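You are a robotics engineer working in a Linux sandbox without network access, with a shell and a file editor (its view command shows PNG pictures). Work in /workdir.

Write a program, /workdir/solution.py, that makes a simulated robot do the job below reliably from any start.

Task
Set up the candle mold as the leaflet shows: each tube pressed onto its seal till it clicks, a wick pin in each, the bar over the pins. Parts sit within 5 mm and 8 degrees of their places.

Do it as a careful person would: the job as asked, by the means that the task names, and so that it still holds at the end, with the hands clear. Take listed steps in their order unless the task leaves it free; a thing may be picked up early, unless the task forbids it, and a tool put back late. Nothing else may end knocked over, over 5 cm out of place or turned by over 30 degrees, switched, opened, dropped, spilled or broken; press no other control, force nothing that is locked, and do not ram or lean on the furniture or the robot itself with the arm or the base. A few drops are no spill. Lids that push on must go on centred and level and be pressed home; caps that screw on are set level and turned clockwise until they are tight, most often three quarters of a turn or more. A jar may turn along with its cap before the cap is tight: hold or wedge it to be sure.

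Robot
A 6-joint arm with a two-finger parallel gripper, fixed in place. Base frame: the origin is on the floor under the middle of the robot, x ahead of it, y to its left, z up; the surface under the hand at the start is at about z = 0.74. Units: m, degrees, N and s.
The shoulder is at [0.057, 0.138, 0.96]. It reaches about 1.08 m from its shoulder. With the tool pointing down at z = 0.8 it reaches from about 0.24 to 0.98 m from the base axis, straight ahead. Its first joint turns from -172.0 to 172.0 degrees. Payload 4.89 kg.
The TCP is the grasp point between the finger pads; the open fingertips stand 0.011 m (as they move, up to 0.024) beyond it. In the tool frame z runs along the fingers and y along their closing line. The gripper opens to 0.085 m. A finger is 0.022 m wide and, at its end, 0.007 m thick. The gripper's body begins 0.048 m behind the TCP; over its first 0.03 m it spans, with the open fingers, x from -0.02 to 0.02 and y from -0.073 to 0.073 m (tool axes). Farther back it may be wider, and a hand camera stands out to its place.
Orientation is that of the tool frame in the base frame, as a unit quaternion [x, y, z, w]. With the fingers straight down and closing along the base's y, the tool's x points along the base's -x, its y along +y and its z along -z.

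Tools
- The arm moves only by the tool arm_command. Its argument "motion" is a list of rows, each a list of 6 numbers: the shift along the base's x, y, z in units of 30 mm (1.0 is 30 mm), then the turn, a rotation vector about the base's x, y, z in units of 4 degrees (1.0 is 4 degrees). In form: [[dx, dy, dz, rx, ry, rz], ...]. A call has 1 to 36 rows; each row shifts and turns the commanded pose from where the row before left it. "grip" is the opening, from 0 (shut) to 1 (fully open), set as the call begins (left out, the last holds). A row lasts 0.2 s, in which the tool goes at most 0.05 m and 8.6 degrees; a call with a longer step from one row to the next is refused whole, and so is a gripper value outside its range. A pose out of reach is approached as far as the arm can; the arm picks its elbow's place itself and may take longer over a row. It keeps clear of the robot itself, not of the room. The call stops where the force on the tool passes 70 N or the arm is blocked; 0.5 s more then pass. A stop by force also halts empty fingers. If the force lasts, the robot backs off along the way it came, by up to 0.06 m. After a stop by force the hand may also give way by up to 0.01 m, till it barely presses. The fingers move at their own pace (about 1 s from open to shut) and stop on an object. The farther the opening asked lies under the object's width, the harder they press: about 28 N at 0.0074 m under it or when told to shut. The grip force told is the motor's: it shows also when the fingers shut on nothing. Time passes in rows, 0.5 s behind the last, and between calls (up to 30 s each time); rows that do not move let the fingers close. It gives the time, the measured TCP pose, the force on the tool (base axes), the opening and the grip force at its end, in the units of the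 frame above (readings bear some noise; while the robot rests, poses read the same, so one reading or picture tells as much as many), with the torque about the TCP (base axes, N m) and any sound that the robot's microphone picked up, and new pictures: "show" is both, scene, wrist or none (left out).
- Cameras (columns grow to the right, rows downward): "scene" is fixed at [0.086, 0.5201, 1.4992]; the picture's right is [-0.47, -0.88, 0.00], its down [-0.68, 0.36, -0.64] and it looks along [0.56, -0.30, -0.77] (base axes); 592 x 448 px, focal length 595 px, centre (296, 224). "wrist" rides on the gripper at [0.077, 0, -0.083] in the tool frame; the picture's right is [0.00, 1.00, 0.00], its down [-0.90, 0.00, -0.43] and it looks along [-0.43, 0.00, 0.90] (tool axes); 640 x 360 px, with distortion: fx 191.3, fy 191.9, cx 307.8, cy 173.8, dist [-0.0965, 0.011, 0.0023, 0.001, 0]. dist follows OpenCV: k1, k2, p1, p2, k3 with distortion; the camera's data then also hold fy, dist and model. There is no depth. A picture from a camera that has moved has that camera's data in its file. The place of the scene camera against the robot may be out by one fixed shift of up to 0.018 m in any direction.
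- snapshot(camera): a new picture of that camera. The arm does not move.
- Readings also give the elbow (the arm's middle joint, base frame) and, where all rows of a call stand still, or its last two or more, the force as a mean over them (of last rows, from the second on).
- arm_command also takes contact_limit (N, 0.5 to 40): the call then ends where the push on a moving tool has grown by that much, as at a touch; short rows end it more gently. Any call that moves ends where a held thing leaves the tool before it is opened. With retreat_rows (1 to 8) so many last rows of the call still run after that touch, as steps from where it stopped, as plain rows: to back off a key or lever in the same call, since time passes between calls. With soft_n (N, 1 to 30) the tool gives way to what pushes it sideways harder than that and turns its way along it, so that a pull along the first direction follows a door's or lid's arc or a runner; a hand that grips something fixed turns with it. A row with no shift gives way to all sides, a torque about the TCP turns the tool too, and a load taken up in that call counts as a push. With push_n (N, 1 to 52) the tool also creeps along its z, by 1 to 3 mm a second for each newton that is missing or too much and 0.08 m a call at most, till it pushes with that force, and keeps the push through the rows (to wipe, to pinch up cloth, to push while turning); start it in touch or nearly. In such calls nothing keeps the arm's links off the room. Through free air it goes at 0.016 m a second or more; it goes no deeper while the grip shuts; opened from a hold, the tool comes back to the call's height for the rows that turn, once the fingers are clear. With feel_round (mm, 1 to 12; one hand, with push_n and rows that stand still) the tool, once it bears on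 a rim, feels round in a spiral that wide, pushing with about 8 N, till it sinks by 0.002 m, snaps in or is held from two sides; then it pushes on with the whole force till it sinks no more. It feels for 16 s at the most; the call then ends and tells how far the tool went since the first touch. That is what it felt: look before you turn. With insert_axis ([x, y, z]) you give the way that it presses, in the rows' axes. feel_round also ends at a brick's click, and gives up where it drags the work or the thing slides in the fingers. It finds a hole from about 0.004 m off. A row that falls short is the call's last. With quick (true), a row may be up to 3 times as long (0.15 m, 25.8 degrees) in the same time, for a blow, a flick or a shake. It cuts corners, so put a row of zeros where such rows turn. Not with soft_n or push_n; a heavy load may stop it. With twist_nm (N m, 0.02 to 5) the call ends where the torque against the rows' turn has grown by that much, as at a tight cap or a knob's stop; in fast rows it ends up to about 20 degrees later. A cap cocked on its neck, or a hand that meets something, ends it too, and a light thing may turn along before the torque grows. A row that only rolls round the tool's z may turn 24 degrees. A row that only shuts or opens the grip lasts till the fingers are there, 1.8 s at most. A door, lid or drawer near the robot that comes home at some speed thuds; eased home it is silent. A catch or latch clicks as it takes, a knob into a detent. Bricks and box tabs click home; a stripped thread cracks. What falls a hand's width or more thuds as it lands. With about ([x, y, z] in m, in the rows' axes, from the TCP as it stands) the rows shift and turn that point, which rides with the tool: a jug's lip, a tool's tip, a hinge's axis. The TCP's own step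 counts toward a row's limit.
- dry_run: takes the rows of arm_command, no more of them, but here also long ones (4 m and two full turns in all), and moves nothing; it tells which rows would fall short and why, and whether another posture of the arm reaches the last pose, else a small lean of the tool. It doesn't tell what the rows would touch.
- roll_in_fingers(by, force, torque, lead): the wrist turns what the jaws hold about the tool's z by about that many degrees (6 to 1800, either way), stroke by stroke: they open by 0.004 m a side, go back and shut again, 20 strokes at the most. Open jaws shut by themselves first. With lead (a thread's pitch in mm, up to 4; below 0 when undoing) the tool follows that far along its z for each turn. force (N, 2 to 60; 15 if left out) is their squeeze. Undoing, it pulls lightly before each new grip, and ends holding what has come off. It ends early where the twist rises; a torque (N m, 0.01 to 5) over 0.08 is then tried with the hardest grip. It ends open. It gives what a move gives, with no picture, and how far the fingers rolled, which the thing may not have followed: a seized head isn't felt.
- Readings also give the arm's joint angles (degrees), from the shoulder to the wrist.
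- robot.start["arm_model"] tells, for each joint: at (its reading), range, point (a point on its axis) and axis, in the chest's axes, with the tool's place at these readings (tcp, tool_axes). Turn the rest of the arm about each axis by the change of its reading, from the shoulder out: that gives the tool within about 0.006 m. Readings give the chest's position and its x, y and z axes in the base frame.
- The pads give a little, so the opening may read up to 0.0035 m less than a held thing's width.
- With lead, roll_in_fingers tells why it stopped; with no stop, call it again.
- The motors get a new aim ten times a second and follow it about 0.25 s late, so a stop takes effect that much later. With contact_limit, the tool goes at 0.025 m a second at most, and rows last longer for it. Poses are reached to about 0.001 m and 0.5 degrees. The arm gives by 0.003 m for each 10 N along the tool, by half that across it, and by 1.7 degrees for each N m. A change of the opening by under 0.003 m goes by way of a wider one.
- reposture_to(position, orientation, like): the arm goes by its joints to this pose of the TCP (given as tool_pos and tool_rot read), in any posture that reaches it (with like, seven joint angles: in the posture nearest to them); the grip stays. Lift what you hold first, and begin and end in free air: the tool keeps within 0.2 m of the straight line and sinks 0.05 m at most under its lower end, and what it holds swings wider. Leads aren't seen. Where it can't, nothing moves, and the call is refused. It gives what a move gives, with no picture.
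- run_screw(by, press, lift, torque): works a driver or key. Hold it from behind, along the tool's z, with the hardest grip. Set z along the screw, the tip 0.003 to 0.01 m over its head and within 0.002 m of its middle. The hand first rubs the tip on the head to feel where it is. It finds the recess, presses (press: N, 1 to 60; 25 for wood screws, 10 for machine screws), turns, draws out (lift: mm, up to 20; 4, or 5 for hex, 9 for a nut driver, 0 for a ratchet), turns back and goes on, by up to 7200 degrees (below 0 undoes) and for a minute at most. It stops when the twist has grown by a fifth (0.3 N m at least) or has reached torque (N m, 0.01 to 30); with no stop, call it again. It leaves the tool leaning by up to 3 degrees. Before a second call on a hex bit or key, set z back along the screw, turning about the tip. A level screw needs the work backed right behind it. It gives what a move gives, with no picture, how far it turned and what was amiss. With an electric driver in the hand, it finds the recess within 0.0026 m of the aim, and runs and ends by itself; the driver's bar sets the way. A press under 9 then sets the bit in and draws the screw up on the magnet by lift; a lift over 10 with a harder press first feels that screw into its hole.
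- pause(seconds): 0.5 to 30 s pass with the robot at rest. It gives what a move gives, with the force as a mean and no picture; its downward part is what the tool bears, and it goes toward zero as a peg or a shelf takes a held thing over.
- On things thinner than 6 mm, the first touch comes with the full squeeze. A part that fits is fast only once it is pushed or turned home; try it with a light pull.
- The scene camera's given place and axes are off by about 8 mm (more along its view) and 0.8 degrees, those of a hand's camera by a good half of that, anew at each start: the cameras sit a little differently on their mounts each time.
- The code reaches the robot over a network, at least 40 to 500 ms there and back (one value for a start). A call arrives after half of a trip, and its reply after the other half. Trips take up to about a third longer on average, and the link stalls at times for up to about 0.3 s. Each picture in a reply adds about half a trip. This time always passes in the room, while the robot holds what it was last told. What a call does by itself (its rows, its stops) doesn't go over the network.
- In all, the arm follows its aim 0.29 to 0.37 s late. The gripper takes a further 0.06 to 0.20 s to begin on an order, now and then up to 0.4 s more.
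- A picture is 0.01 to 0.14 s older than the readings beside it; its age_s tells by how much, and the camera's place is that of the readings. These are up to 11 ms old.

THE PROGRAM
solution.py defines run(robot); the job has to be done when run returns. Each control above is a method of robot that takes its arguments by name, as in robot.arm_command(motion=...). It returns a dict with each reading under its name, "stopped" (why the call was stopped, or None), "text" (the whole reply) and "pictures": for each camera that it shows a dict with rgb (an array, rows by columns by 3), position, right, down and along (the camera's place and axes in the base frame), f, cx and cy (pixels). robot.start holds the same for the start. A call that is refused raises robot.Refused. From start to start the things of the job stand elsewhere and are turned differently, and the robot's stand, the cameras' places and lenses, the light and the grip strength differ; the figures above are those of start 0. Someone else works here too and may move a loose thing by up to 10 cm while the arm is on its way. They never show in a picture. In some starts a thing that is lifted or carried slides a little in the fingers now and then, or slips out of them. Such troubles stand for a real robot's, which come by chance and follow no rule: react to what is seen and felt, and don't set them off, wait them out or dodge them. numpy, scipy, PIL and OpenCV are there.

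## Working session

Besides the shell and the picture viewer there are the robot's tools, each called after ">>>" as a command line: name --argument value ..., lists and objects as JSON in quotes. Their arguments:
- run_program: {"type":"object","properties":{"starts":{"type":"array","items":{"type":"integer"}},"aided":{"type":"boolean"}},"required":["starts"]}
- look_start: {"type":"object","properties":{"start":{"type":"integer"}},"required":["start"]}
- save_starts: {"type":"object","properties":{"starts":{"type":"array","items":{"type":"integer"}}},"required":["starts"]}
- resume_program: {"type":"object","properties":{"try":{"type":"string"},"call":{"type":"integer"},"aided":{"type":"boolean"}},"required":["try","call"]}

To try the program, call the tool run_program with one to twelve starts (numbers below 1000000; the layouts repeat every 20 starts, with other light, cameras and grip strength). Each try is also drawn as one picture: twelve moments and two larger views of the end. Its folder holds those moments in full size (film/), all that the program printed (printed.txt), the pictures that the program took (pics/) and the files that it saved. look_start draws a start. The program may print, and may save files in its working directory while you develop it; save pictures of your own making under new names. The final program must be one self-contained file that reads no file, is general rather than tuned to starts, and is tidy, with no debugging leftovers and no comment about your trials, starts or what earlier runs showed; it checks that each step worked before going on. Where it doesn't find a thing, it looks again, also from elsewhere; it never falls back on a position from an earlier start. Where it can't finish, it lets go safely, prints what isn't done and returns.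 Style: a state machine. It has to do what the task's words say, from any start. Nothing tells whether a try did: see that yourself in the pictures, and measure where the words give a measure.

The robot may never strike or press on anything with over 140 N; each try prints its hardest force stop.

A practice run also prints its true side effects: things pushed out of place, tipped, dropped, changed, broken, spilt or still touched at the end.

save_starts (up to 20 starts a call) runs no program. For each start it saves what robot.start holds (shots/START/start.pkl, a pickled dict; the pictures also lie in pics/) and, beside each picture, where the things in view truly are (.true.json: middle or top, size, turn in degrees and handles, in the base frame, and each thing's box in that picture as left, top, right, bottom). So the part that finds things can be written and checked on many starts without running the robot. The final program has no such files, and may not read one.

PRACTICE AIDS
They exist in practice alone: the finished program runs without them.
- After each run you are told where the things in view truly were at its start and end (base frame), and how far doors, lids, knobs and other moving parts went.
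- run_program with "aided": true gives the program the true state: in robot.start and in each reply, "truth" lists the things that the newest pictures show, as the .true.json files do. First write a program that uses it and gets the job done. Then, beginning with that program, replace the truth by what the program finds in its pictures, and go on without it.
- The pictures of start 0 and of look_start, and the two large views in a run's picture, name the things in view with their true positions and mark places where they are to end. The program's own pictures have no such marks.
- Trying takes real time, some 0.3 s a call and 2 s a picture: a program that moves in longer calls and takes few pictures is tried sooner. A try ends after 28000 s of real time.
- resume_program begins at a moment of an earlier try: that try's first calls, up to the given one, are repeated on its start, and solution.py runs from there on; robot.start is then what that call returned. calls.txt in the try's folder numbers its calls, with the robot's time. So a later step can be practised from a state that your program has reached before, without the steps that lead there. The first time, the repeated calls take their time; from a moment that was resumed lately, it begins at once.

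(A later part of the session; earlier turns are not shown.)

View /workdir/v/leaf.png

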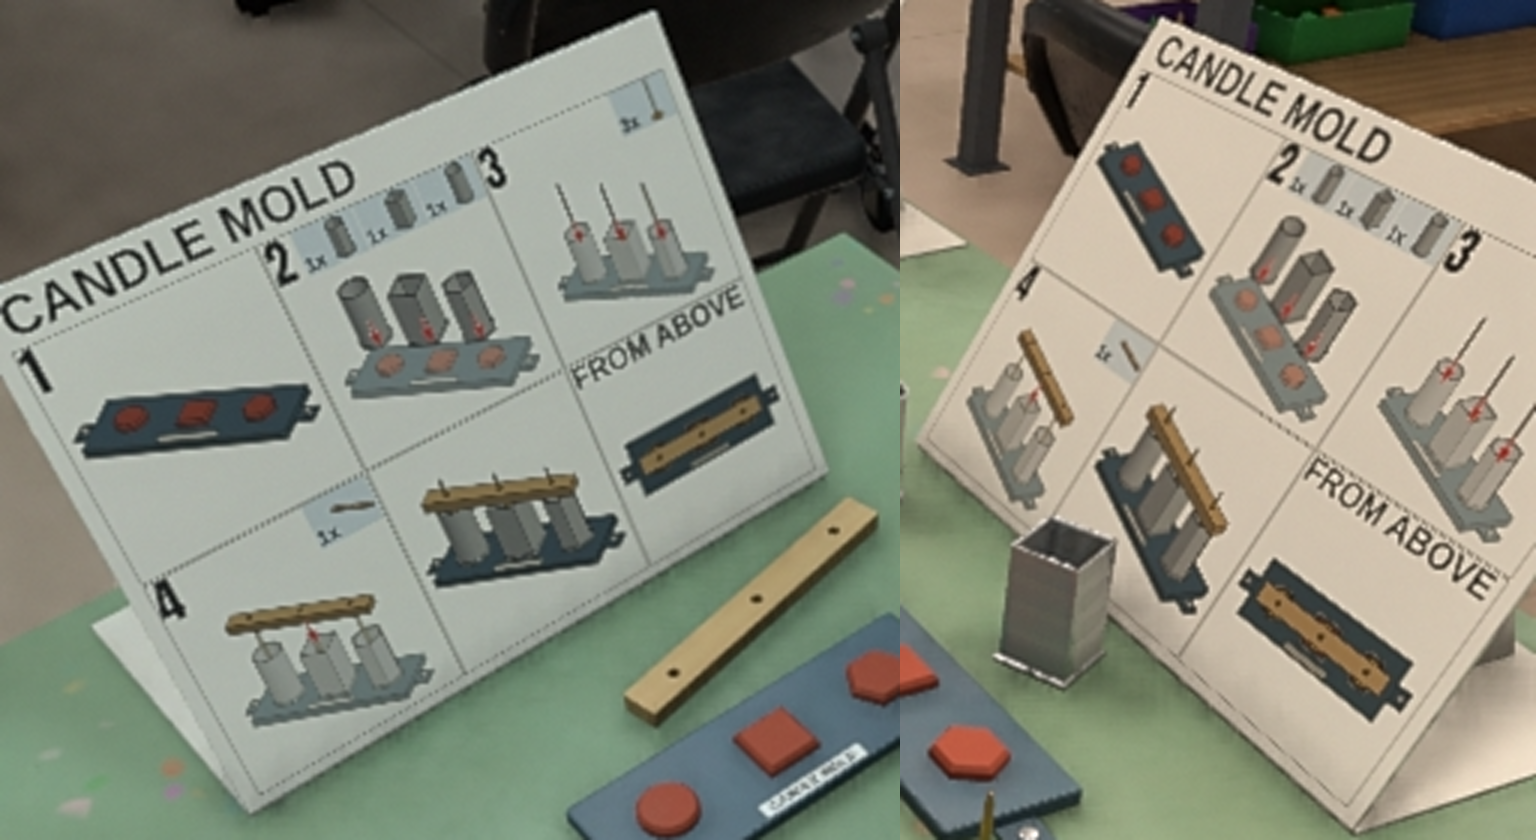

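View /workdir/v/wr0.png

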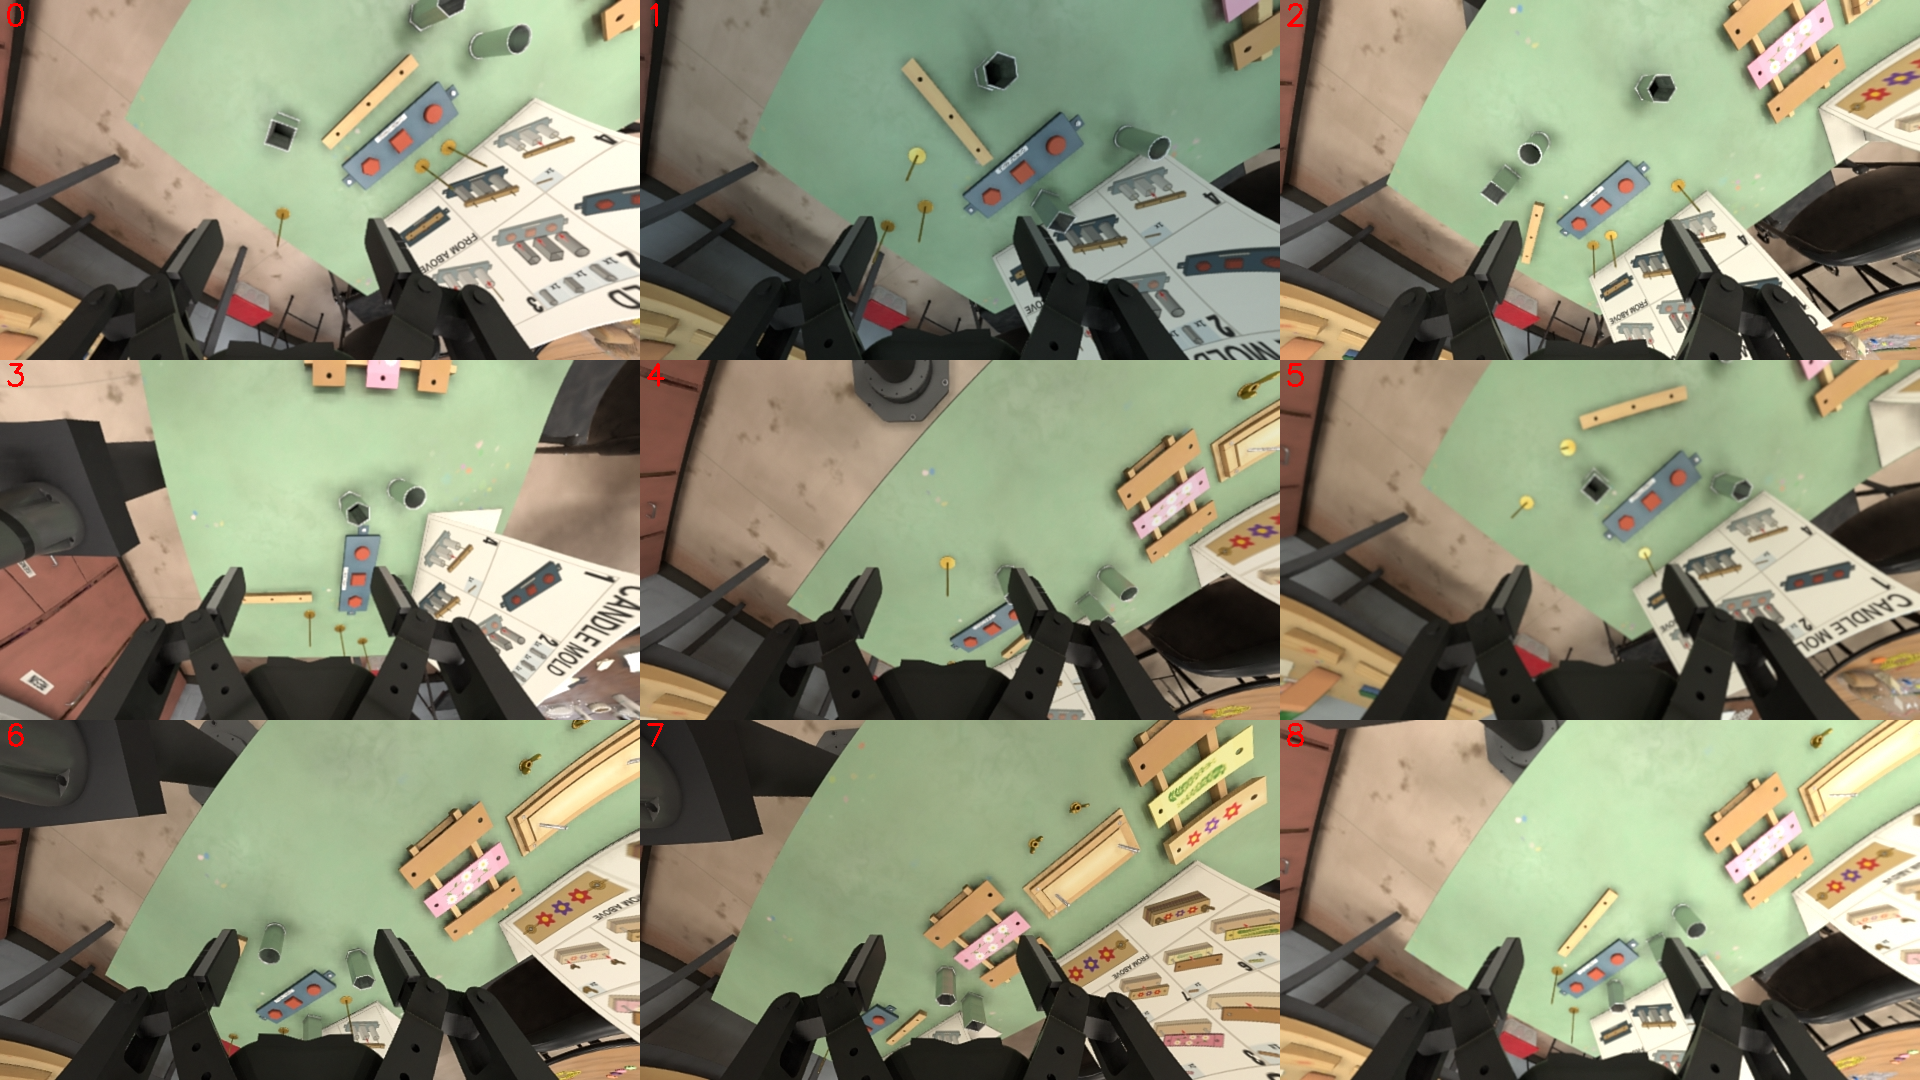

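```bash
cd /workdir; mkdir -p dev; cat > dev/lib0.py <<'EOF'
import numpy as np, pickle, os, time
from scipy.spatial.transform import Rotation as Rot
DOWN = np.array([[-1.,0,0],[0,1,0],[0,0,-1]])
def down(yaw, pitch=0):
    return Rot.from_euler('z', yaw, degrees=True).as_matrix() @ DOWN @ Rot.from_euler('y', pitch, degrees=True).as_matrix()
class Arm:
    def __init__(s, robot):
        s.r = robot; s.last = robot.start; s.log = []
    @property
    def p(s): return np.array(s.last['tool_pos'])
    @property
    def R(s): return Rot.from_quat(s.last['tool_rot']).as_matrix()
    def cmd(s, tag='', **k):
        s.last = s.r.arm_command(**k)
        print(tag, {a:b for a,b in k.items() if a!='motion'}, len(k['motion']), '|', s.last['text'].replace('\n','; ')[:600])
        if s.last.get('pictures'):
            s.log.append((tag, {a:b for a,b in s.last.items() if a not in ('scene','wrist')}))
        return s.last
    def go(s, p, R=None, step=0.035, turn=7, tail=1, tag='', **k):
        R = s.R if R is None else R
        d = np.array(p) - s.p
        w = Rot.from_matrix(R @ s.R.T).as_rotvec(degrees=True)
        n = int(max(1, np.ceil(np.linalg.norm(d)/step), np.ceil(np.linalg.norm(w)/turn)))
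        rows = [list(d/n/0.03)+list(w/n/4)]*n + [[0]*6]*tail
        while len(rows) > 36:
            s.cmd(motion=rows[:30]); rows = rows[30:]
        r = s.cmd(tag, motion=rows, **k)
        print('    err', np.round((s.p-p)*1000,2), np.round(Rot.from_matrix(s.R@R.T).as_rotvec(degrees=True),2))
        return r
    def save(s, name='log.pkl'):
        pickle.dump(s.log, open(name,'wb'))
EOF
cat dev/lib0.py > solution.py; cat >> solution.py <<'EOF'
def run(robot):
    a = Arm(robot)
    print(os.getcwd(), robot.start.keys())
    print(robot.start.get('truth'))
    B = np.array([0.612,0.335,0])
    Z = np.array([0,0,1.])
    for yaw,h in ((45,0.95),(0,0.88),(-45,0.86),(90,0.88),(135,0.86)):
        a.go(B+Z*h, down(yaw), show='wrist', tag='base')
    a.go(B+Z*0.80, down(135), show='both', tag='base')
    a.go(B+Z*0.92, down(90))
    for n,xy,h in (('round',(0.45,0.465),0.85),('hex',(0.412,0.346),0.85),('bar',(0.54,0.28),0.80),('sq',(0.601,0.114),0.85),('pin',(0.802,0.098),0.865)):
        a.go([*xy,0.92], down(0))
        a.go([*xy,h], down(0), show='wrist', tag=n)
        a.go([*xy,0.92], down(0))
    print(a.last.keys(), a.last.get('truth'))
    a.save()
EOF
```

```text
(no output)
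```

>>> run_program --starts '[0]' --aided true

```text
start 0: the program ran to its end; ended at 47 s after 22 calls; force stops 0; side effects: none; picture: runs/002_start0/film.png
truly, at the start (base frame, m): wick pin middle [0.684, 0.401, 0.792], turned -78.0 degrees; wick pin middle [0.802, 0.098, 0.792], turned 58.0 degrees; wick pin middle [0.641, 0.45, 0.792], turned -137.0 degrees; wick bar middle [0.559, 0.265, 0.747], turned -44.0 degrees; round mold tube middle [0.45, 0.465, 0.777], turned -126.0 degrees; square mold tube middle [0.601, 0.114, 0.777], turned 68.0 degrees; six-sided mold tube middle [0.412, 0.346, 0.777], turned -121.0 degrees
truly, at the end (base frame, m): wick pin middle [0.684, 0.401, 0.792], turned -78.0 degrees; wick pin middle [0.802, 0.098, 0.792], turned 58.0 degrees; wick pin middle [0.641, 0.45, 0.792], turned -137.0 degrees; wick bar middle [0.559, 0.265, 0.747], turned -44.0 degrees; round mold tube middle [0.45, 0.465, 0.777], turned -126.0 degrees; square mold tube middle [0.601, 0.114, 0.777], turned 68.0 degrees; six-sided mold tube middle [0.412, 0.346, 0.777], turned -121.0 degrees
.0, 89.9, -3.0]; elbow: [0.3293, -0.0071, 1.287]; joints allow a turn about the tool's z of: [170.0, -170.0]; chest position: [-0.0001, -0.0, 0.9601]; chest axes: [[1.0, 0.0, 0.0], [0.0, 1.0, 0.0], [0.0, 0.0, 1.0]]
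    err [ 2.  -1.7 -2. ] [0.11 0.11 0.  ]
pin {'show': 'wrist'} 3 | clock: 45.8; tool_pos: [0.8026, 0.0969, 0.8666]; tool_rot: [0.003, 1.0, -0.001, 0.003]; ft_force: [-0.3, -0.6, 0.6]; torque: [-0.01, -0.01, 0.0]; grip_width: 0.0852; finger_force: 0.1; joint angles: [-2.8, 41.6, 0.0, 74.0, 115.9, 90.1, -2.4]; elbow: [0.3453, -0.0086, 1.2786]; joints allow a turn about the tool's z of: [170.0, -170.0]; chest position: [-0.0001, -0.0, 0.9601]; chest axes: [[1.0, 0.0, 0.0], [0.0, 1.0, 0.0], [0.0, 0.0, 1.0]]
    err [ 0.6 -1.1  1.6] [-0.11 -0.34 -0.34]
 {} 3 | clock: 47.3; tool_pos: [0.8024, 0.0981, 0.9223]; tool_rot: [-0.001, 1.0, 0.001, -0.003]; ft_force: [0.2, -0.6, 0.1]; torque: [-0.02, 0.0, 0.0]; grip_width: 0.0852; finger_force: 0.0; joint angles: [-2.8, 38.9, 0.0, 69.9, 108.5, 89.9, -2.9]; elbow: [0.328, -0.0072, 1.2907]; joints allow a turn about the tool's z of: [170.0, -170.0]; chest position: [-0.0001, -0.0, 0.9601]; chest axes: [[1.0, 0.0, 0.0], [0.0, 1.0, 0.0], [0.0, 0.0, 1.0]]
    err [0.4 0.1 2.3] [0.11 0.34 0.11]
dict_keys(['stopped', 'text', 'clock', 'tool_pos', 'tool_rot', 'ft_force', 'torque', 'grip_width', 'finger_force', 'joint angles', 'elbow', "joints allow a turn about the tool's z of", 'chest position', 'chest axes', 'truth', 'pictures']) [{'name': 'wick pin', 'centre': [0.684, 0.401, 0.792], 'size': [0.033, 0.033, 0.104], 'yaw': -78.0, 'tilt': 0, 'foot_top_z': [0.74, 0.844]}, {'name': 'wick pin', 'centre': [0.802, 0.098, 0.792], 'size': [0.033, 0.033, 0.104], 'yaw': 58.0, 'tilt': 0, 'foot_top_z': [0.74, 0.844]}, {'name': 'wick pin', 'centre': [0.641, 0.45, 0.792], 'size': [0.033, 0.033, 0.104], 'yaw': -137.0, 'tilt': 0, 'foot_top_z': [0.74, 0.844]}, {'name': 'wick bar', 'centre': [0.559, 0.265, 0.747], 'size': [0.21, 0.024, 0.014], 'yaw': -44.0, 'tilt':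 0, 'foot_top_z': [0.74, 0.754]}, {'name': 'round mold tube', 'centre': [0.45, 0.465, 0.777], 'size': [0.044, 0.044, 0.075], 'yaw': -126.0, 'tilt': 0, 'foot_top_z': [0.74, 0.815]}, {'name': 'square mold tube', 'centre': [0.601, 0.114, 0.777], 'size': [0.044, 0.044, 0.075], 'yaw': 68.0, 'tilt': 0, 'foot_top_z': [0.74, 0.815]}, {'name': 'six-sided mold tube', 'centre': [0.412, 0.346, 0.777], 'size': [0.051, 0.044, 0.075], 'yaw': -121.0, 'tilt': 0, 'foot_top_z': [0.74, 0.815]}]
```

```bash
cd /workdir; ls -R runs | head -60; cut -c1-330 runs/002_start0/printed.txt | head -70; cat runs/002_start0/calls.txt | cut -c1-200 | head
```

```text
runs:
002_start0

runs/002_start0:
calls.txt
film
film.png
log.pkl
pics
printed.txt
solution.py

runs/002_start0/film:
00_0s.png
01_8s.png
02_15s.png
03_15s.png
04_17s.png
05_23s.png
06_28s.png
07_35s.png
08_41s.png
09_41s.png
10_46s.png
11_47s.png

runs/002_start0/pics:
000_scene.json
000_scene.png
000_wrist.json
000_wrist.png
001_wrist.json
001_wrist.png
002_wrist.json
002_wrist.png
003_wrist.json
003_wrist.png
005_wrist.json
005_wrist.png
006_wrist.json
006_wrist.png
008_scene.json
008_scene.png
008_wrist.json
008_wrist.png
012_wrist.json
012_wrist.png
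016_wrist.json
016_wrist.png
019_wrist.json
019_wrist.png
023_wrist.json
023_wrist.png
027_wrist.json
027_wrist.png
/workdir/runs/002_start0 dict_keys(['stopped', 'text', 'clock', 'tool_pos', 'tool_rot', 'ft_force', 'torque', 'grip_width', 'finger_force', 'joint angles', 'elbow', 'chest position', 'chest axes', 'truth', 'pictures', 'arm_model'])
[{'name': 'wick pin', 'centre': [0.684, 0.401, 0.792], 'size': [0.033, 0.033, 0.104], 'yaw': -78.0, 'tilt': 0, 'foot_top_z': [0.74, 0.844]}, {'name': 'wick pin', 'centre': [0.802, 0.098, 0.792], 'size': [0.033, 0.033, 0.104], 'yaw': 58.0, 'tilt': 0, 'foot_top_z': [0.74, 0.844]}, {'name': 'wick pin', 'centre': [0.641, 0.45, 0.792
base {'show': 'wrist'} 8 | clock: 2.4; tool_pos: [0.6116, 0.3372, 0.9488]; tool_rot: [-0.381, 0.925, 0.0, 0.0]; ft_force: [-0.2, 0.4, 0.1]; torque: [-0.05, 0.03, 0.0]; grip_width: 0.0852; finger_force: 0.0; joint angles: [19.5, 24.0, 0.0, 89.6, 113.7, 90.0, -25.4]; elbow: [0.2216, 0.0645, 1.3466]; joints allow a turn about the t
    err [-0.4  2.2 -1.2] [ 0.    0.   -0.23]
base {'show': 'wrist'} 8 | clock: 5.0; tool_pos: [0.6125, 0.334, 0.8798]; tool_rot: [-0.001, 1.0, 0.0, -0.002]; ft_force: [1.0, 0.5, -0.4]; torque: [0.0, -0.02, -0.02]; grip_width: 0.0852; finger_force: 0.1; joint angles: [19.2, 28.4, 0.0, 94.2, 122.4, 90.0, 19.1]; elbow: [0.2485, 0.0748, 1.3342]; joints allow a turn about the t
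    err [ 0.5 -1.  -0.2] [0.   0.23 0.11]
base {'show': 'wrist'} 8 | clock: 7.5; tool_pos: [0.6118, 0.3341, 0.8624]; tool_rot: [0.38, 0.925, -0.002, 0.0]; ft_force: [0.5, 0.0, 0.3]; torque: [-0.01, -0.03, 0.0]; grip_width: 0.0852; finger_force: 0.1; joint angles: [19.3, 29.7, 0.0, 95.2, 124.8, 90.2, 64.0]; elbow: [0.2558, 0.0752, 1.3275]; joints allow a turn about the t
    err [-0.2 -0.9  2.4] [-0.21  0.09  0.33]
base {'show': 'wrist'} 21 | clock: 12.6; tool_pos: [0.6125, 0.3335, 0.8798]; tool_rot: [-0.705, 0.709, 0.001, -0.001]; ft_force: [-0.4, -0.5, 0.1]; torque: [0.0, 0.0, -0.04]; grip_width: 0.0852; finger_force: 0.0; joint angles: [19.1, 28.4, 0.0, 94.3, 122.5, 89.9, -70.6]; elbow: [0.2504, 0.0747, 1.3316]; joints allow a turn abou
    err [ 0.5 -1.5 -0.2] [ 0.    0.16 -0.32]
base {'show': 'wrist'} 8 | clock: 15.2; tool_pos: [0.6116, 0.3354, 0.8602]; tool_rot: [0.925, -0.381, -0.001, -0.002]; ft_force: [0.6, 0.2, -0.6]; torque: [0.01, -0.02, -0.01]; grip_width: 0.0852; finger_force: 0.0; joint angles: [19.2, 29.8, 0.0, 95.5, 125.4, 89.7, -116.0]; elbow: [0.2586, 0.0761, 1.3284]; joints allow a turn a
    err [-0.4  0.4  0.2] [0.26 0.02 0.23]
base {'show': 'both'} 3 | clock: 16.7; tool_pos: [0.6137, 0.3344, 0.8005]; tool_rot: [0.923, -0.385, -0.002, 0.002]; ft_force: [-0.1, -0.1, 0.0]; torque: [-0.02, -0.01, 0.01]; grip_width: 0.0852; finger_force: 0.1; joint angles: [19.2, 35.1, 0.0, 97.3, 132.2, 90.1, -115.5]; elbow: [0.2875, 0.0854, 1.3065]; joints allow a turn ab
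    err [ 1.7 -0.6  0.5] [-0.12  0.3  -0.28]
 {} 8 | clock: 19.3; tool_pos: [0.6091, 0.3369, 0.9205]; tool_rot: [-0.706, 0.708, -0.002, -0.003]; ft_force: [-0.3, 0.3, -1.0]; torque: [0.04, 0.01, 0.01]; grip_width: 0.0852; finger_force: 0.2; joint angles: [19.7, 25.5, 0.0, 91.9, 117.3, 90.3, -70.2]; elbow: [0.2335, 0.0712, 1.343]; joints allow a turn about the tool's z of: 
    err [-2.9  1.9  0.5] [-0.41  0.08 -0.16]
 {} 14 | clock: 23.0; tool_pos: [0.4539, 0.4634, 0.9201]; tool_rot: [-0.003, 1.0, -0.003, 0.002]; ft_force: [0.4, 0.5, 0.3]; torque: [0.02, -0.02, -0.01]; grip_width: 0.0852; finger_force: 0.0; joint angles: [37.0, 21.1, 0.0, 98.7, 119.8, 90.4, 36.7]; elbow: [0.1794, 0.1009, 1.3598]; joints allow a turn about the tool's z of: [1
    err [ 3.9 -1.6  0.1] [-0.34 -0.23  0.34]
round {'show': 'wrist'} 4 | clock: 24.6; tool_pos: [0.4478, 0.4652, 0.8491]; tool_rot: [-0.001, 1.0, 0.002, 0.0]; ft_force: [0.5, -0.1, 0.0]; torque: [-0.03, -0.02, 0.02]; grip_width: 0.0852; finger_force: 0.1; joint angles: [37.3, 26.3, 0.0, 103.4, 129.8, 89.8, 37.3]; elbow: [0.2055, 0.1215, 1.3398]; joints allow a turn about t
    err [-2.2  0.2 -0.9] [0.23 0.   0.11]
 {} 4 | clock: 26.4; tool_pos: [0.4511, 0.4632, 0.9223]; tool_rot: [0.004, 1.0, -0.001, -0.001]; ft_force: [1.4, 0.3, 1.0]; torque: [0.02, 0.03, 0.0]; grip_width: 0.0852; finger_force: 0.1; joint angles: [37.1, 20.8, 0.0, 98.7, 119.3, 90.0, 37.5]; elbow: [0.1795, 0.0949, 1.3576]; joints allow a turn about the tool's z of: [130.0
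    err [ 1.1 -1.8  2.3] [-0.11  0.11 -0.46]
 {} 5 | clock: 28.2; tool_pos: [0.4121, 0.3474, 0.9185]; tool_rot: [-0.001, 1.0, -0.001, -0.001]; ft_force: [0.1, -0.5, 0.3]; torque: [-0.02, -0.01, -0.01]; grip_width: 0.0852; finger_force: 0.0; joint angles: [28.9, 7.2, 0.0, 117.2, 124.2, 90.0, 28.9]; elbow: [0.1017, 0.0317, 1.3823]; joints allow a turn about the tool's z of: 
    err [ 0.1  1.4 -1.5] [-0.11  0.11  0.11]
hex {'show': 'wrist'} 3 | clock: 29.7; tool_pos: [0.4116, 0.3468, 0.8504]; tool_rot: [-0.001, 1.0, 0.003, 0.001]; ft_force: [0.0, 0.4, -1.0]; torque: [0.0, -0.01, 0.0]; grip_width: 0.0852; finger_force: 0.1; joint angles: [28.8, 13.7, 0.0, 122.1, 136.0, 89.8, 28.7]; elbow: [0.1431, 0.0543, 1.3721]; joints allow a turn about the 
    err [-0.4  0.8  0.4] [ 0.34 -0.11  0.11]
 {} 3 | clock: 31.2; tool_pos: [0.4124, 0.344, 0.9221]; tool_rot: [-0.001, 1.0, -0.002, 0.001]; ft_force: [0.0, 0.0, -0.2]; torque: [0.0, 0.01, -0.02]; grip_width: 0.0852; finger_force: 0.0; joint angles: [28.6, 6.5, 0.0, 117.3, 123.8, 90.2, 28.6]; elbow: [0.1002, 0.0302, 1.3837]; joints allow a turn about the tool's z of: [140.
    err [ 0.4 -2.   2.1] [-0.23 -0.11  0.11]
 {} 6 | clock: 33.3; tool_pos: [0.5389, 0.2827, 0.9167]; tool_rot: [-0.001, 1.0, -0.002, 0.0]; ft_force: [-0.9, -0.1, -1.2]; torque: [-0.01, 0.0, 0.0]; grip_width: 0.0852; finger_force: 0.1; joint angles: [16.7, 15.0, 0.0, 107.7, 122.7, 90.2, 16.6]; elbow: [0.1629, 0.0376, 1.3711]; joints allow a turn about the tool's z of: [150
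    err [-1.1  2.7 -3.3] [-0.23  0.    0.11]
bar {'show': 'wrist'} 5 | clock: 35.1; tool_pos: [0.5395, 0.2818, 0.7996]; tool_rot: [0.003, 1.0, 0.002, 0.002]; ft_force: [-0.3, -0.1, 0.1]; torque: [0.06, 0.03, 0.01]; grip_width: 0.0852; finger_force: 0.0; joint angles: [16.4, 26.1, 0.0, 114.0, 140.3, 89.8, 16.8]; elbow: [0.2348, 0.0598, 1.3402]; joints allow a turn about the
    err [-0.5  1.8 -0.4] [ 0.23 -0.23 -0.34]
 {} 5 | clock: 37.0; tool_pos: [0.5413, 0.2762, 0.9204]; tool_rot: [-0.001, 1.0, 0.001, -0.001]; ft_force: [-0.1, 0.5, 0.3]; torque: [0.02, -0.02, 0.0]; grip_width: 0.0852; finger_force: 0.1; joint angles: [15.8, 14.6, 0.0, 107.6, 122.1, 89.9, 15.7]; elbow: [0.1632, 0.0376, 1.3688]; joints allow a turn about the tool's z of: [16
    err [ 1.3 -3.8  0.4] [0.11 0.11 0.11]
 {} 6 | clock: 39.1; tool_pos: [0.6004, 0.1167, 0.9182]; tool_rot: [0.0, 1.0, 0.001, -0.002]; ft_force: [-0.3, -0.5, 0.4]; torque: [-0.01, 0.04, 0.04]; grip_width: 0.0852; finger_force: 0.2; joint angles: [-1.9, 14.5, 0.0, 108.1, 122.4, 89.9, -1.9]; elbow: [0.1671, 0.0067, 1.3734]; joints allow a turn about the tool's z of: [170
    err [-0.6  2.7 -1.8] [0.11 0.23 0.  ]
sq {'show': 'wrist'} 3 | clock: 40.5; tool_pos: [0.5989, 0.1158, 0.8514]; tool_rot: [-0.001, 1.0, -0.001, 0.002]; ft_force: [0.8, -0.1, 0.4]; torque: [0.04, -0.01, 0.03]; grip_width: 0.0852; finger_force: 0.0; joint angles: [-1.9, 20.1, 0.0, 112.6, 133.0, 90.1, -1.9]; elbow: [0.2038, 0.0047, 1.358]; joints allow a turn about the
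    err [-2.1  1.8  1.4] [-0.11 -0.23  0.11]
 {} 3 | clock: 42.1; tool_pos: [0.6006, 0.1137, 0.9213]; tool_rot: [-0.001, 1.0, 0.001, -0.001]; ft_force: [-0.9, -0.1, 0.8]; torque: [0.0, 0.03, 0.0]; grip_width: 0.0852; finger_force: 0.1; joint angles: [-2.2, 14.2, 0.0, 107.9, 122.0, 89.9, -2.3]; elbow: [0.1648, 0.0029, 1.3724]; joints allow a turn about the tool's z of: [170
    err [-0.4 -0.3  1.3] [0.11 0.11 0.11]
 {} 7 | clock: 44.3; tool_pos: [0.804, 0.0963, 0.918]; tool_rot: [0.0, 1.0, 0.001, -0.001]; ft_force: [-0.2, 0.5, -0.7]; torque: [0.0, -0.01, -0.03]; grip_width: 0.0852; finger_force: 0.0; joint angles: [-2.9, 39.2, 0.0, 70.0, 109.0, 89.9, -3.0]; elbow: [0.3293, -0.0071, 1.287]; joints allow a turn about the tool's z of: [170.0,
    err [ 2.  -1.7 -2. ] [0.11 0.11 0.  ]
pin {'show': 'wrist'} 3 | clock: 45.8; tool_pos: [0.8026, 0.0969, 0.8666]; tool_rot: [0.003, 1.0, -0.001, 0.003]; ft_force: [-0.3, -0.6, 0.6]; torque: [-0.01, -0.01, 0.0]; grip_width: 0.0852; finger_force: 0.1; joint angles: [-2.8, 41.6, 0.0, 74.0, 115.9, 90.1, -2.4]; elbow: [0.3453, -0.0086, 1.2786]; joints allow a turn about t
    err [ 0.6 -1.1  1.6] [-0.11 -0.34 -0.34]
 {} 3 | clock: 47.3; tool_pos: [0.8024, 0.0981, 0.9223]; tool_rot: [-0.001, 1.0, 0.001, -0.003]; ft_force: [0.2, -0.6, 0.1]; torque: [-0.02, 0.0, 0.0]; grip_width: 0.0852; finger_force: 0.0; joint angles: [-2.8, 38.9, 0.0, 69.9, 108.5, 89.9, -2.9]; elbow: [0.328, -0.0072, 1.2907]; joints allow a turn about the tool's z of: [170.
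    err [0.4 0.1 2.3] [0.11 0.34 0.11]
dict_keys(['stopped', 'text', 'clock', 'tool_pos', 'tool_rot', 'ft_force', 'torque', 'grip_width', 'finger_force', 'joint angles', 'elbow', "joints allow a turn about the tool's z of", 'chest position', 'chest axes', 'truth', 'pictures']) [{'name': 'wick pin', 'centre': [0.684, 0.401, 0.792], 'size': [0.033, 0.033, 0.104], 'yaw'
1 2.4 s arm_command
2 5.0 s arm_command
3 7.5 s arm_command
4 12.6 s arm_command
5 15.2 s arm_command
6 16.7 s arm_command
7 19.3 s arm_command
8 23.0 s arm_command
9 24.6 s arm_command
10 26.4 s arm_command
```

```bash
cd /workdir; python3 -c "
import pickle,cv2,numpy as np,json
L=pickle.load(open('runs/002_start0/log.pkl','rb'))
ims=[l[1]['pictures']['wrist']['rgb'][:,:,::-1] for l in L]
ims.append(cv2.resize(L[5][1]['pictures']['scene']['rgb'][:333,:,::-1],(640,360)))
cv2.imwrite('v/a.png',np.vstack([np.hstack(ims[k:k+3]) for k in (0,3,6,9)]))
from scipy.spatial.transform import Rotation as Rot
for t,l in L:
    w=l['pictures']['wrist'];R=Rot.from_quat(l['tool_rot']).as_matrix()
    print(t,np.round(R.T@(w['position']-l['tool_pos']),4),np.round(R.T@w['along'],4),np.round(R.T@w['right'],4),w['age_s'])
"
```

```text
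base [ 0.0772  0.0004 -0.0822] [-0.4301  0.0017  0.9028] [ 9.0e-04  1.0e+00 -1.5e-03] 0.018
base [ 0.0773  0.0003 -0.0821] [-4.292e-01 -3.000e-04  9.032e-01] [-1.2e-03  1.0e+00 -2.0e-04] 0.03
base [ 0.0771 -0.0001 -0.0822] [-4.283e-01 -8.000e-04  9.037e-01] [-1.3e-03  1.0e+00  3.0e-04] 0.032
base [ 0.0771  0.0004 -0.0821] [-0.4321  0.0022  0.9018] [-1.0e-04  1.0e+00 -2.6e-03] 0.017
base [ 0.0767  0.0005 -0.0817] [-4.327e-01  2.000e-04  9.016e-01] [-3.e-04  1.e+00 -3.e-04] 0.02
base [ 0.0763  0.0004 -0.0821] [-4.313e-01 -5.000e-04  9.022e-01] [-7.e-04  1.e+00  1.e-04] 0.04
round [ 0.0773  0.0001 -0.082 ] [-4.291e-01  2.000e-04  9.033e-01] [-1.2e-03  1.0e+00 -8.0e-04] 0.021
hex [ 0.0773  0.0002 -0.082 ] [-4.292e-01 -3.000e-04  9.033e-01] [-1.e-03  1.e+00 -2.e-04] 0.029
bar [ 0.0776 -0.     -0.0822] [-0.4285 -0.      0.9036] [-2.e-03  1.e+00 -9.e-04] 0.047
sq [ 0.0773 -0.     -0.0819] [-4.284e-01 -4.000e-04  9.035e-01] [-1.7e-03  1.0e+00 -4.0e-04] 0.043
pin [ 0.0772  0.0003 -0.0821] [-4.275e-01 -3.000e-04  9.041e-01] [-2.1e-03  1.0e+00 -6.0e-04] 0.041
```

View /workdir/v/a.png

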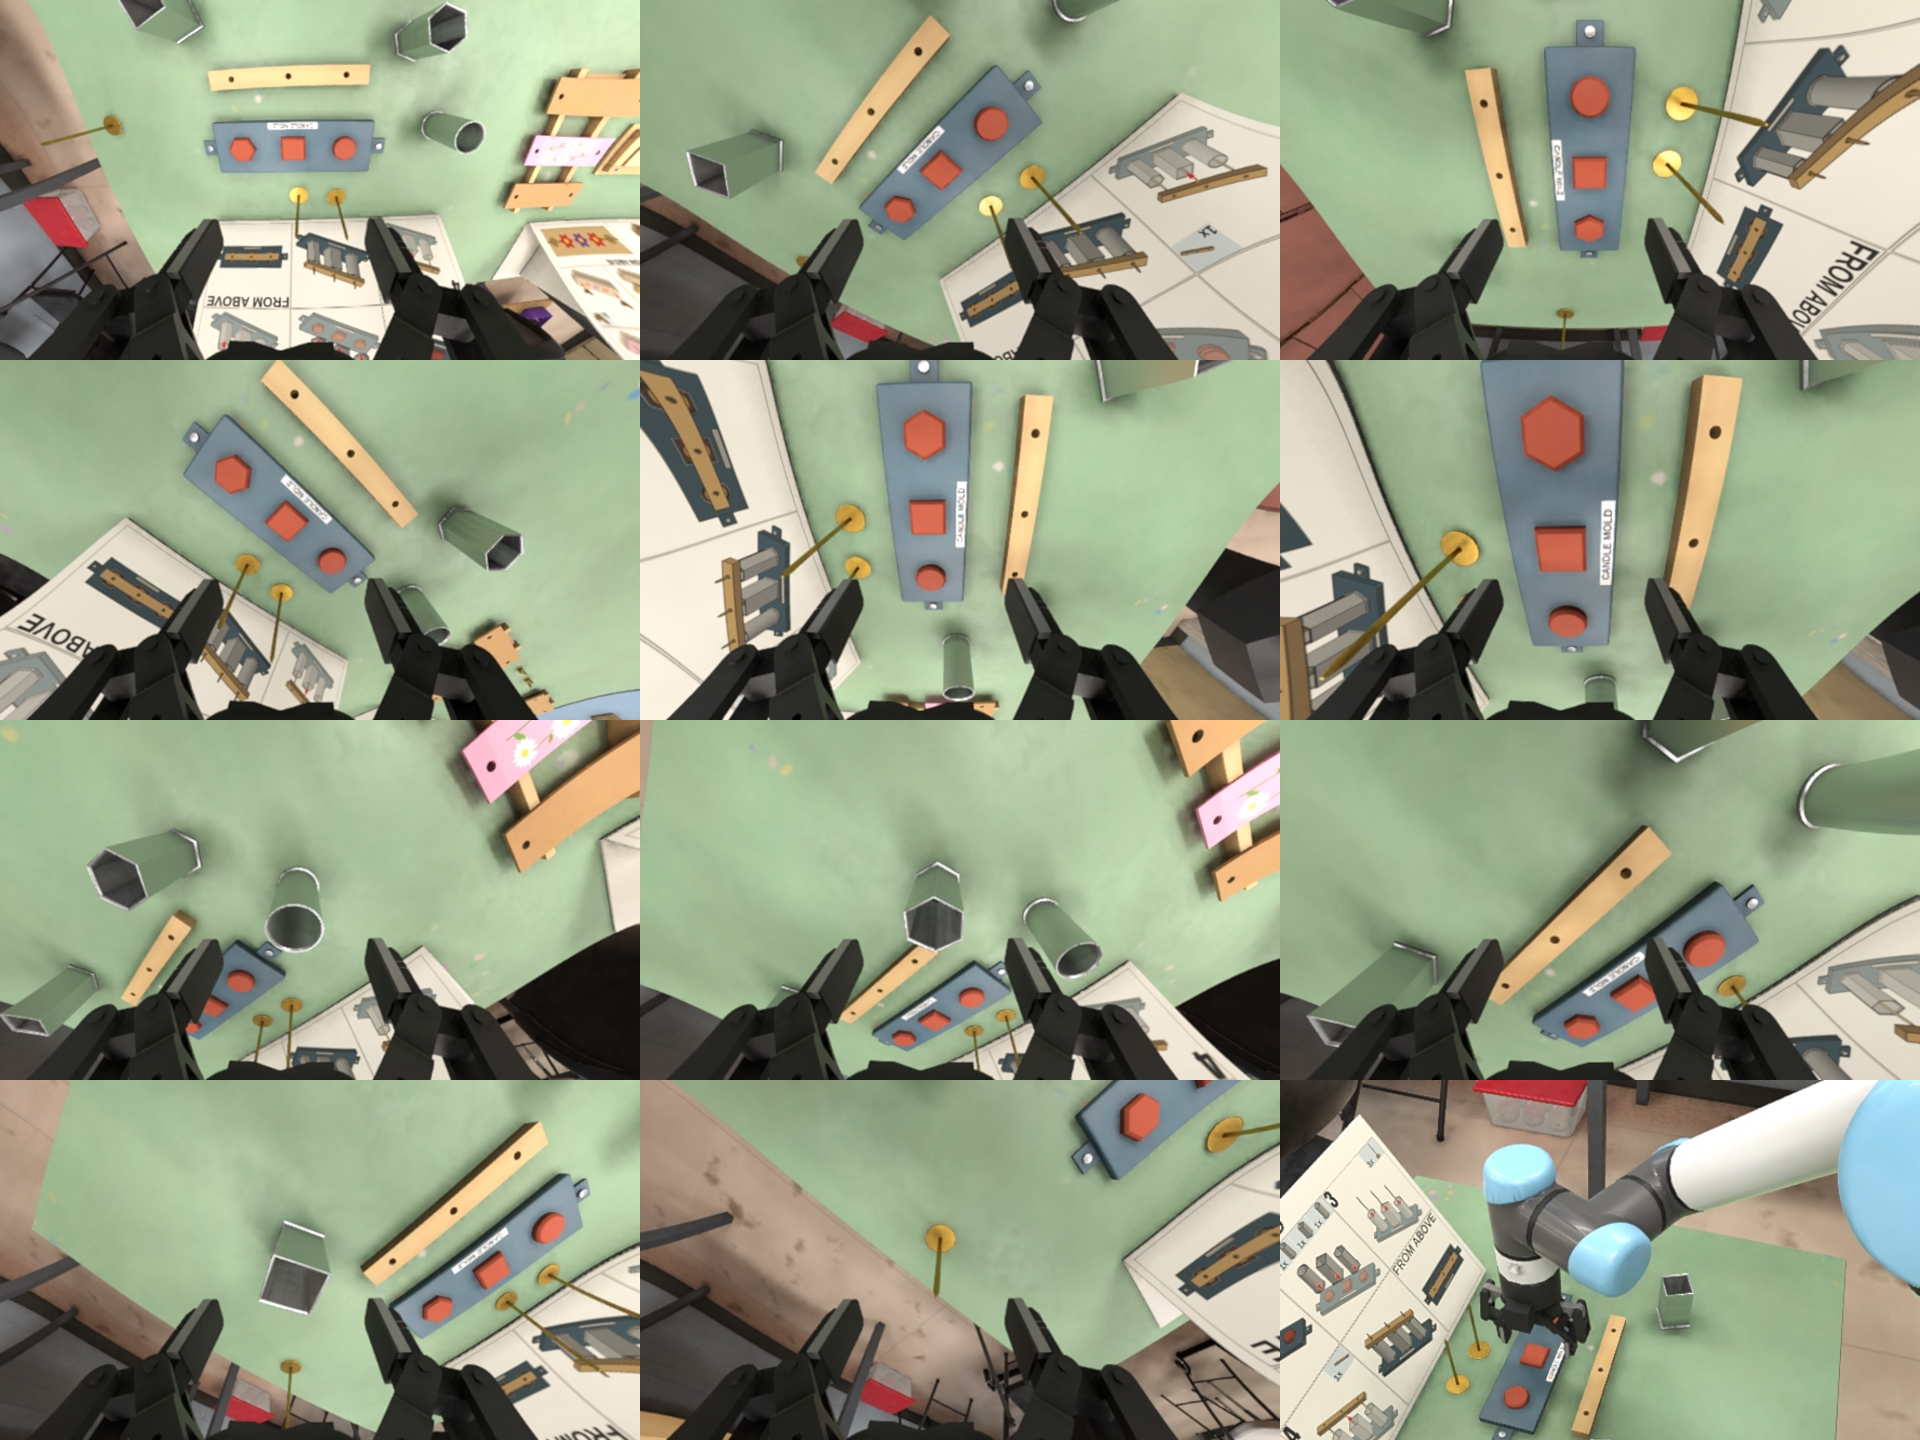

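```bash
cd /workdir; python3 -c "
import pickle,cv2,numpy as np,json
L=pickle.load(open('runs/002_start0/log.pkl','rb'))
ims=[l[1]['pictures']['wrist']['rgb'][:,:,::-1] for l in L]
def c(i,x,y,w=120): return cv2.resize(ims[i][y:y+w,x:x+w],(600,600),interpolation=cv2.INTER_CUBIC)
t=[c(5,215,10),c(5,220,135),c(5,230,200),c(6,235,130),c(7,235,130),c(9,235,130),c(10,240,120),c(5,20,220),c(8,290,90)]
cv2.imwrite('v/a.png',np.vstack([np.hstack(t[k:k+3]) for k in (0,3,6)]))
from scipy.spatial.transform import Rotation as Rot
for i in range(20):
    l=pickle.load(open(f'shots/{i}/start.pkl','rb'))
    w=l['pictures']['wrist'];R=Rot.from_quat(l['tool_rot']).as_matrix()
    print(i,np.round(R.T@(w['position']-l['tool_pos']),4),np.round(R.T@w['along'],4),np.round(R.T@w['right'],4),w['fy'],w['dist'])
"
```

```text
0 [ 0.0776  0.0001 -0.082 ] [-4.288e-01  8.000e-04  9.034e-01] [-2.e-04  1.e+00 -1.e-03] 191.9 [-0.0965  0.011   0.0023  0.001   0.    ]
1 [ 0.0777 -0.0001 -0.0814] [-4.299e-01 -3.000e-04  9.029e-01] [1.e-04 1.e+00 4.e-04] 191.9 [-0.0965  0.011   0.0023  0.001   0.    ]
2 [ 0.0764  0.     -0.0822] [-4.296e-01  6.000e-04  9.031e-01] [ 4.e-04  1.e+00 -4.e-04] 191.9 [-0.0965  0.011   0.0023  0.001   0.    ]
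3 [ 0.0768 -0.0002 -0.0821] [-0.4298 -0.0023  0.903 ] [0.001  1.     0.0031] 191.9 [-0.0965  0.011   0.0023  0.001   0.    ]
4 [ 0.0766  0.0005 -0.0818] [-4.300e-01  9.000e-04  9.029e-01] [ 6.e-04  1.e+00 -7.e-04] 191.9 [-0.0965  0.011   0.0023  0.001   0.    ]
5 [ 0.0769  0.0004 -0.0822] [-4.309e-01  3.000e-04  9.024e-01] [-1.3e-03  1.0e+00 -9.0e-04] 191.9 [-0.0965  0.011   0.0023  0.001   0.    ]
6 [ 0.0767  0.0005 -0.0821] [-0.4299  0.      0.9029] [-6.e-04  1.e+00 -3.e-04] 191.9 [-0.0965  0.011   0.0023  0.001   0.    ]
7 [ 0.0763  0.0003 -0.0818] [-4.287e-01  6.000e-04  9.035e-01] [ 1.e-04  1.e+00 -6.e-04] 191.9 [-0.0965  0.011   0.0023  0.001   0.    ]
8 [ 0.0775  0.0001 -0.0819] [-4.312e-01  3.000e-04  9.022e-01] [-5.e-04  1.e+00 -7.e-04] 191.9 [-0.0965  0.011   0.0023  0.001   0.    ]
9 [ 0.0768 -0.0005 -0.0814] [-0.4286 -0.0014  0.9035] [-8.0e-04  1.0e+00  1.1e-03] 191.9 [-0.0965  0.011   0.0023  0.001   0.    ]
10 [ 0.0762 -0.0001 -0.0819] [-4.316e-01 -4.000e-04  9.020e-01] [6.e-04 1.e+00 7.e-04] 191.9 [-0.0965  0.011   0.0023  0.001   0.    ]
11 [ 0.0772 -0.0007 -0.0819] [-0.4335  0.0025  0.9011] [ 0.0021  1.     -0.0018] 191.9 [-0.0965  0.011   0.0023  0.001   0.    ]
12 [ 0.0772 -0.0003 -0.0819] [-0.4309  0.0011  0.9023] [ 1.1e-03  1.0e+00 -7.0e-04] 191.9 [-0.0965  0.011   0.0023  0.001   0.    ]
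13 [ 0.0761  0.     -0.0818] [-0.4315 -0.001   0.9021] [-1.2e-03  1.0e+00  5.0e-04] 191.9 [-0.0965  0.011   0.0023  0.001   0.    ]
14 [ 0.0776  0.0004 -0.0819] [-4.311e-01 -5.000e-04  9.023e-01] [0.0012 1.     0.001 ] 191.9 [-0.0965  0.011   0.0023  0.001   0.    ]
15 [ 0.0774  0.0004 -0.0815] [-4.297e-01  9.000e-04  9.030e-01] [-0.001   1.     -0.0015] 191.9 [-0.0965  0.011   0.0023  0.001   0.    ]
16 [ 0.0766  0.0005 -0.0819] [-0.4292  0.      0.9033] [-7.e-04  1.e+00 -4.e-04] 191.9 [-0.0965  0.011   0.0023  0.001   0.    ]
17 [ 0.0779  0.0002 -0.0816] [-4.305e-01  2.000e-04  9.026e-01] [7.e-04 1.e+00 0.e+00] 191.9 [-0.0965  0.011   0.0023  0.001   0.    ]
18 [ 0.0773  0.0005 -0.0817] [-0.4302 -0.0023  0.9027] [-0.0018  1.      0.0017] 191.9 [-0.0965  0.011   0.0023  0.001   0.    ]
19 [ 0.0763 -0.0003 -0.0817] [-4.303e-01 -3.000e-04  9.026e-01] [-7.e-04  1.e+00  1.e-04] 191.9 [-0.0965  0.011   0.0023  0.001   0.    ]
```

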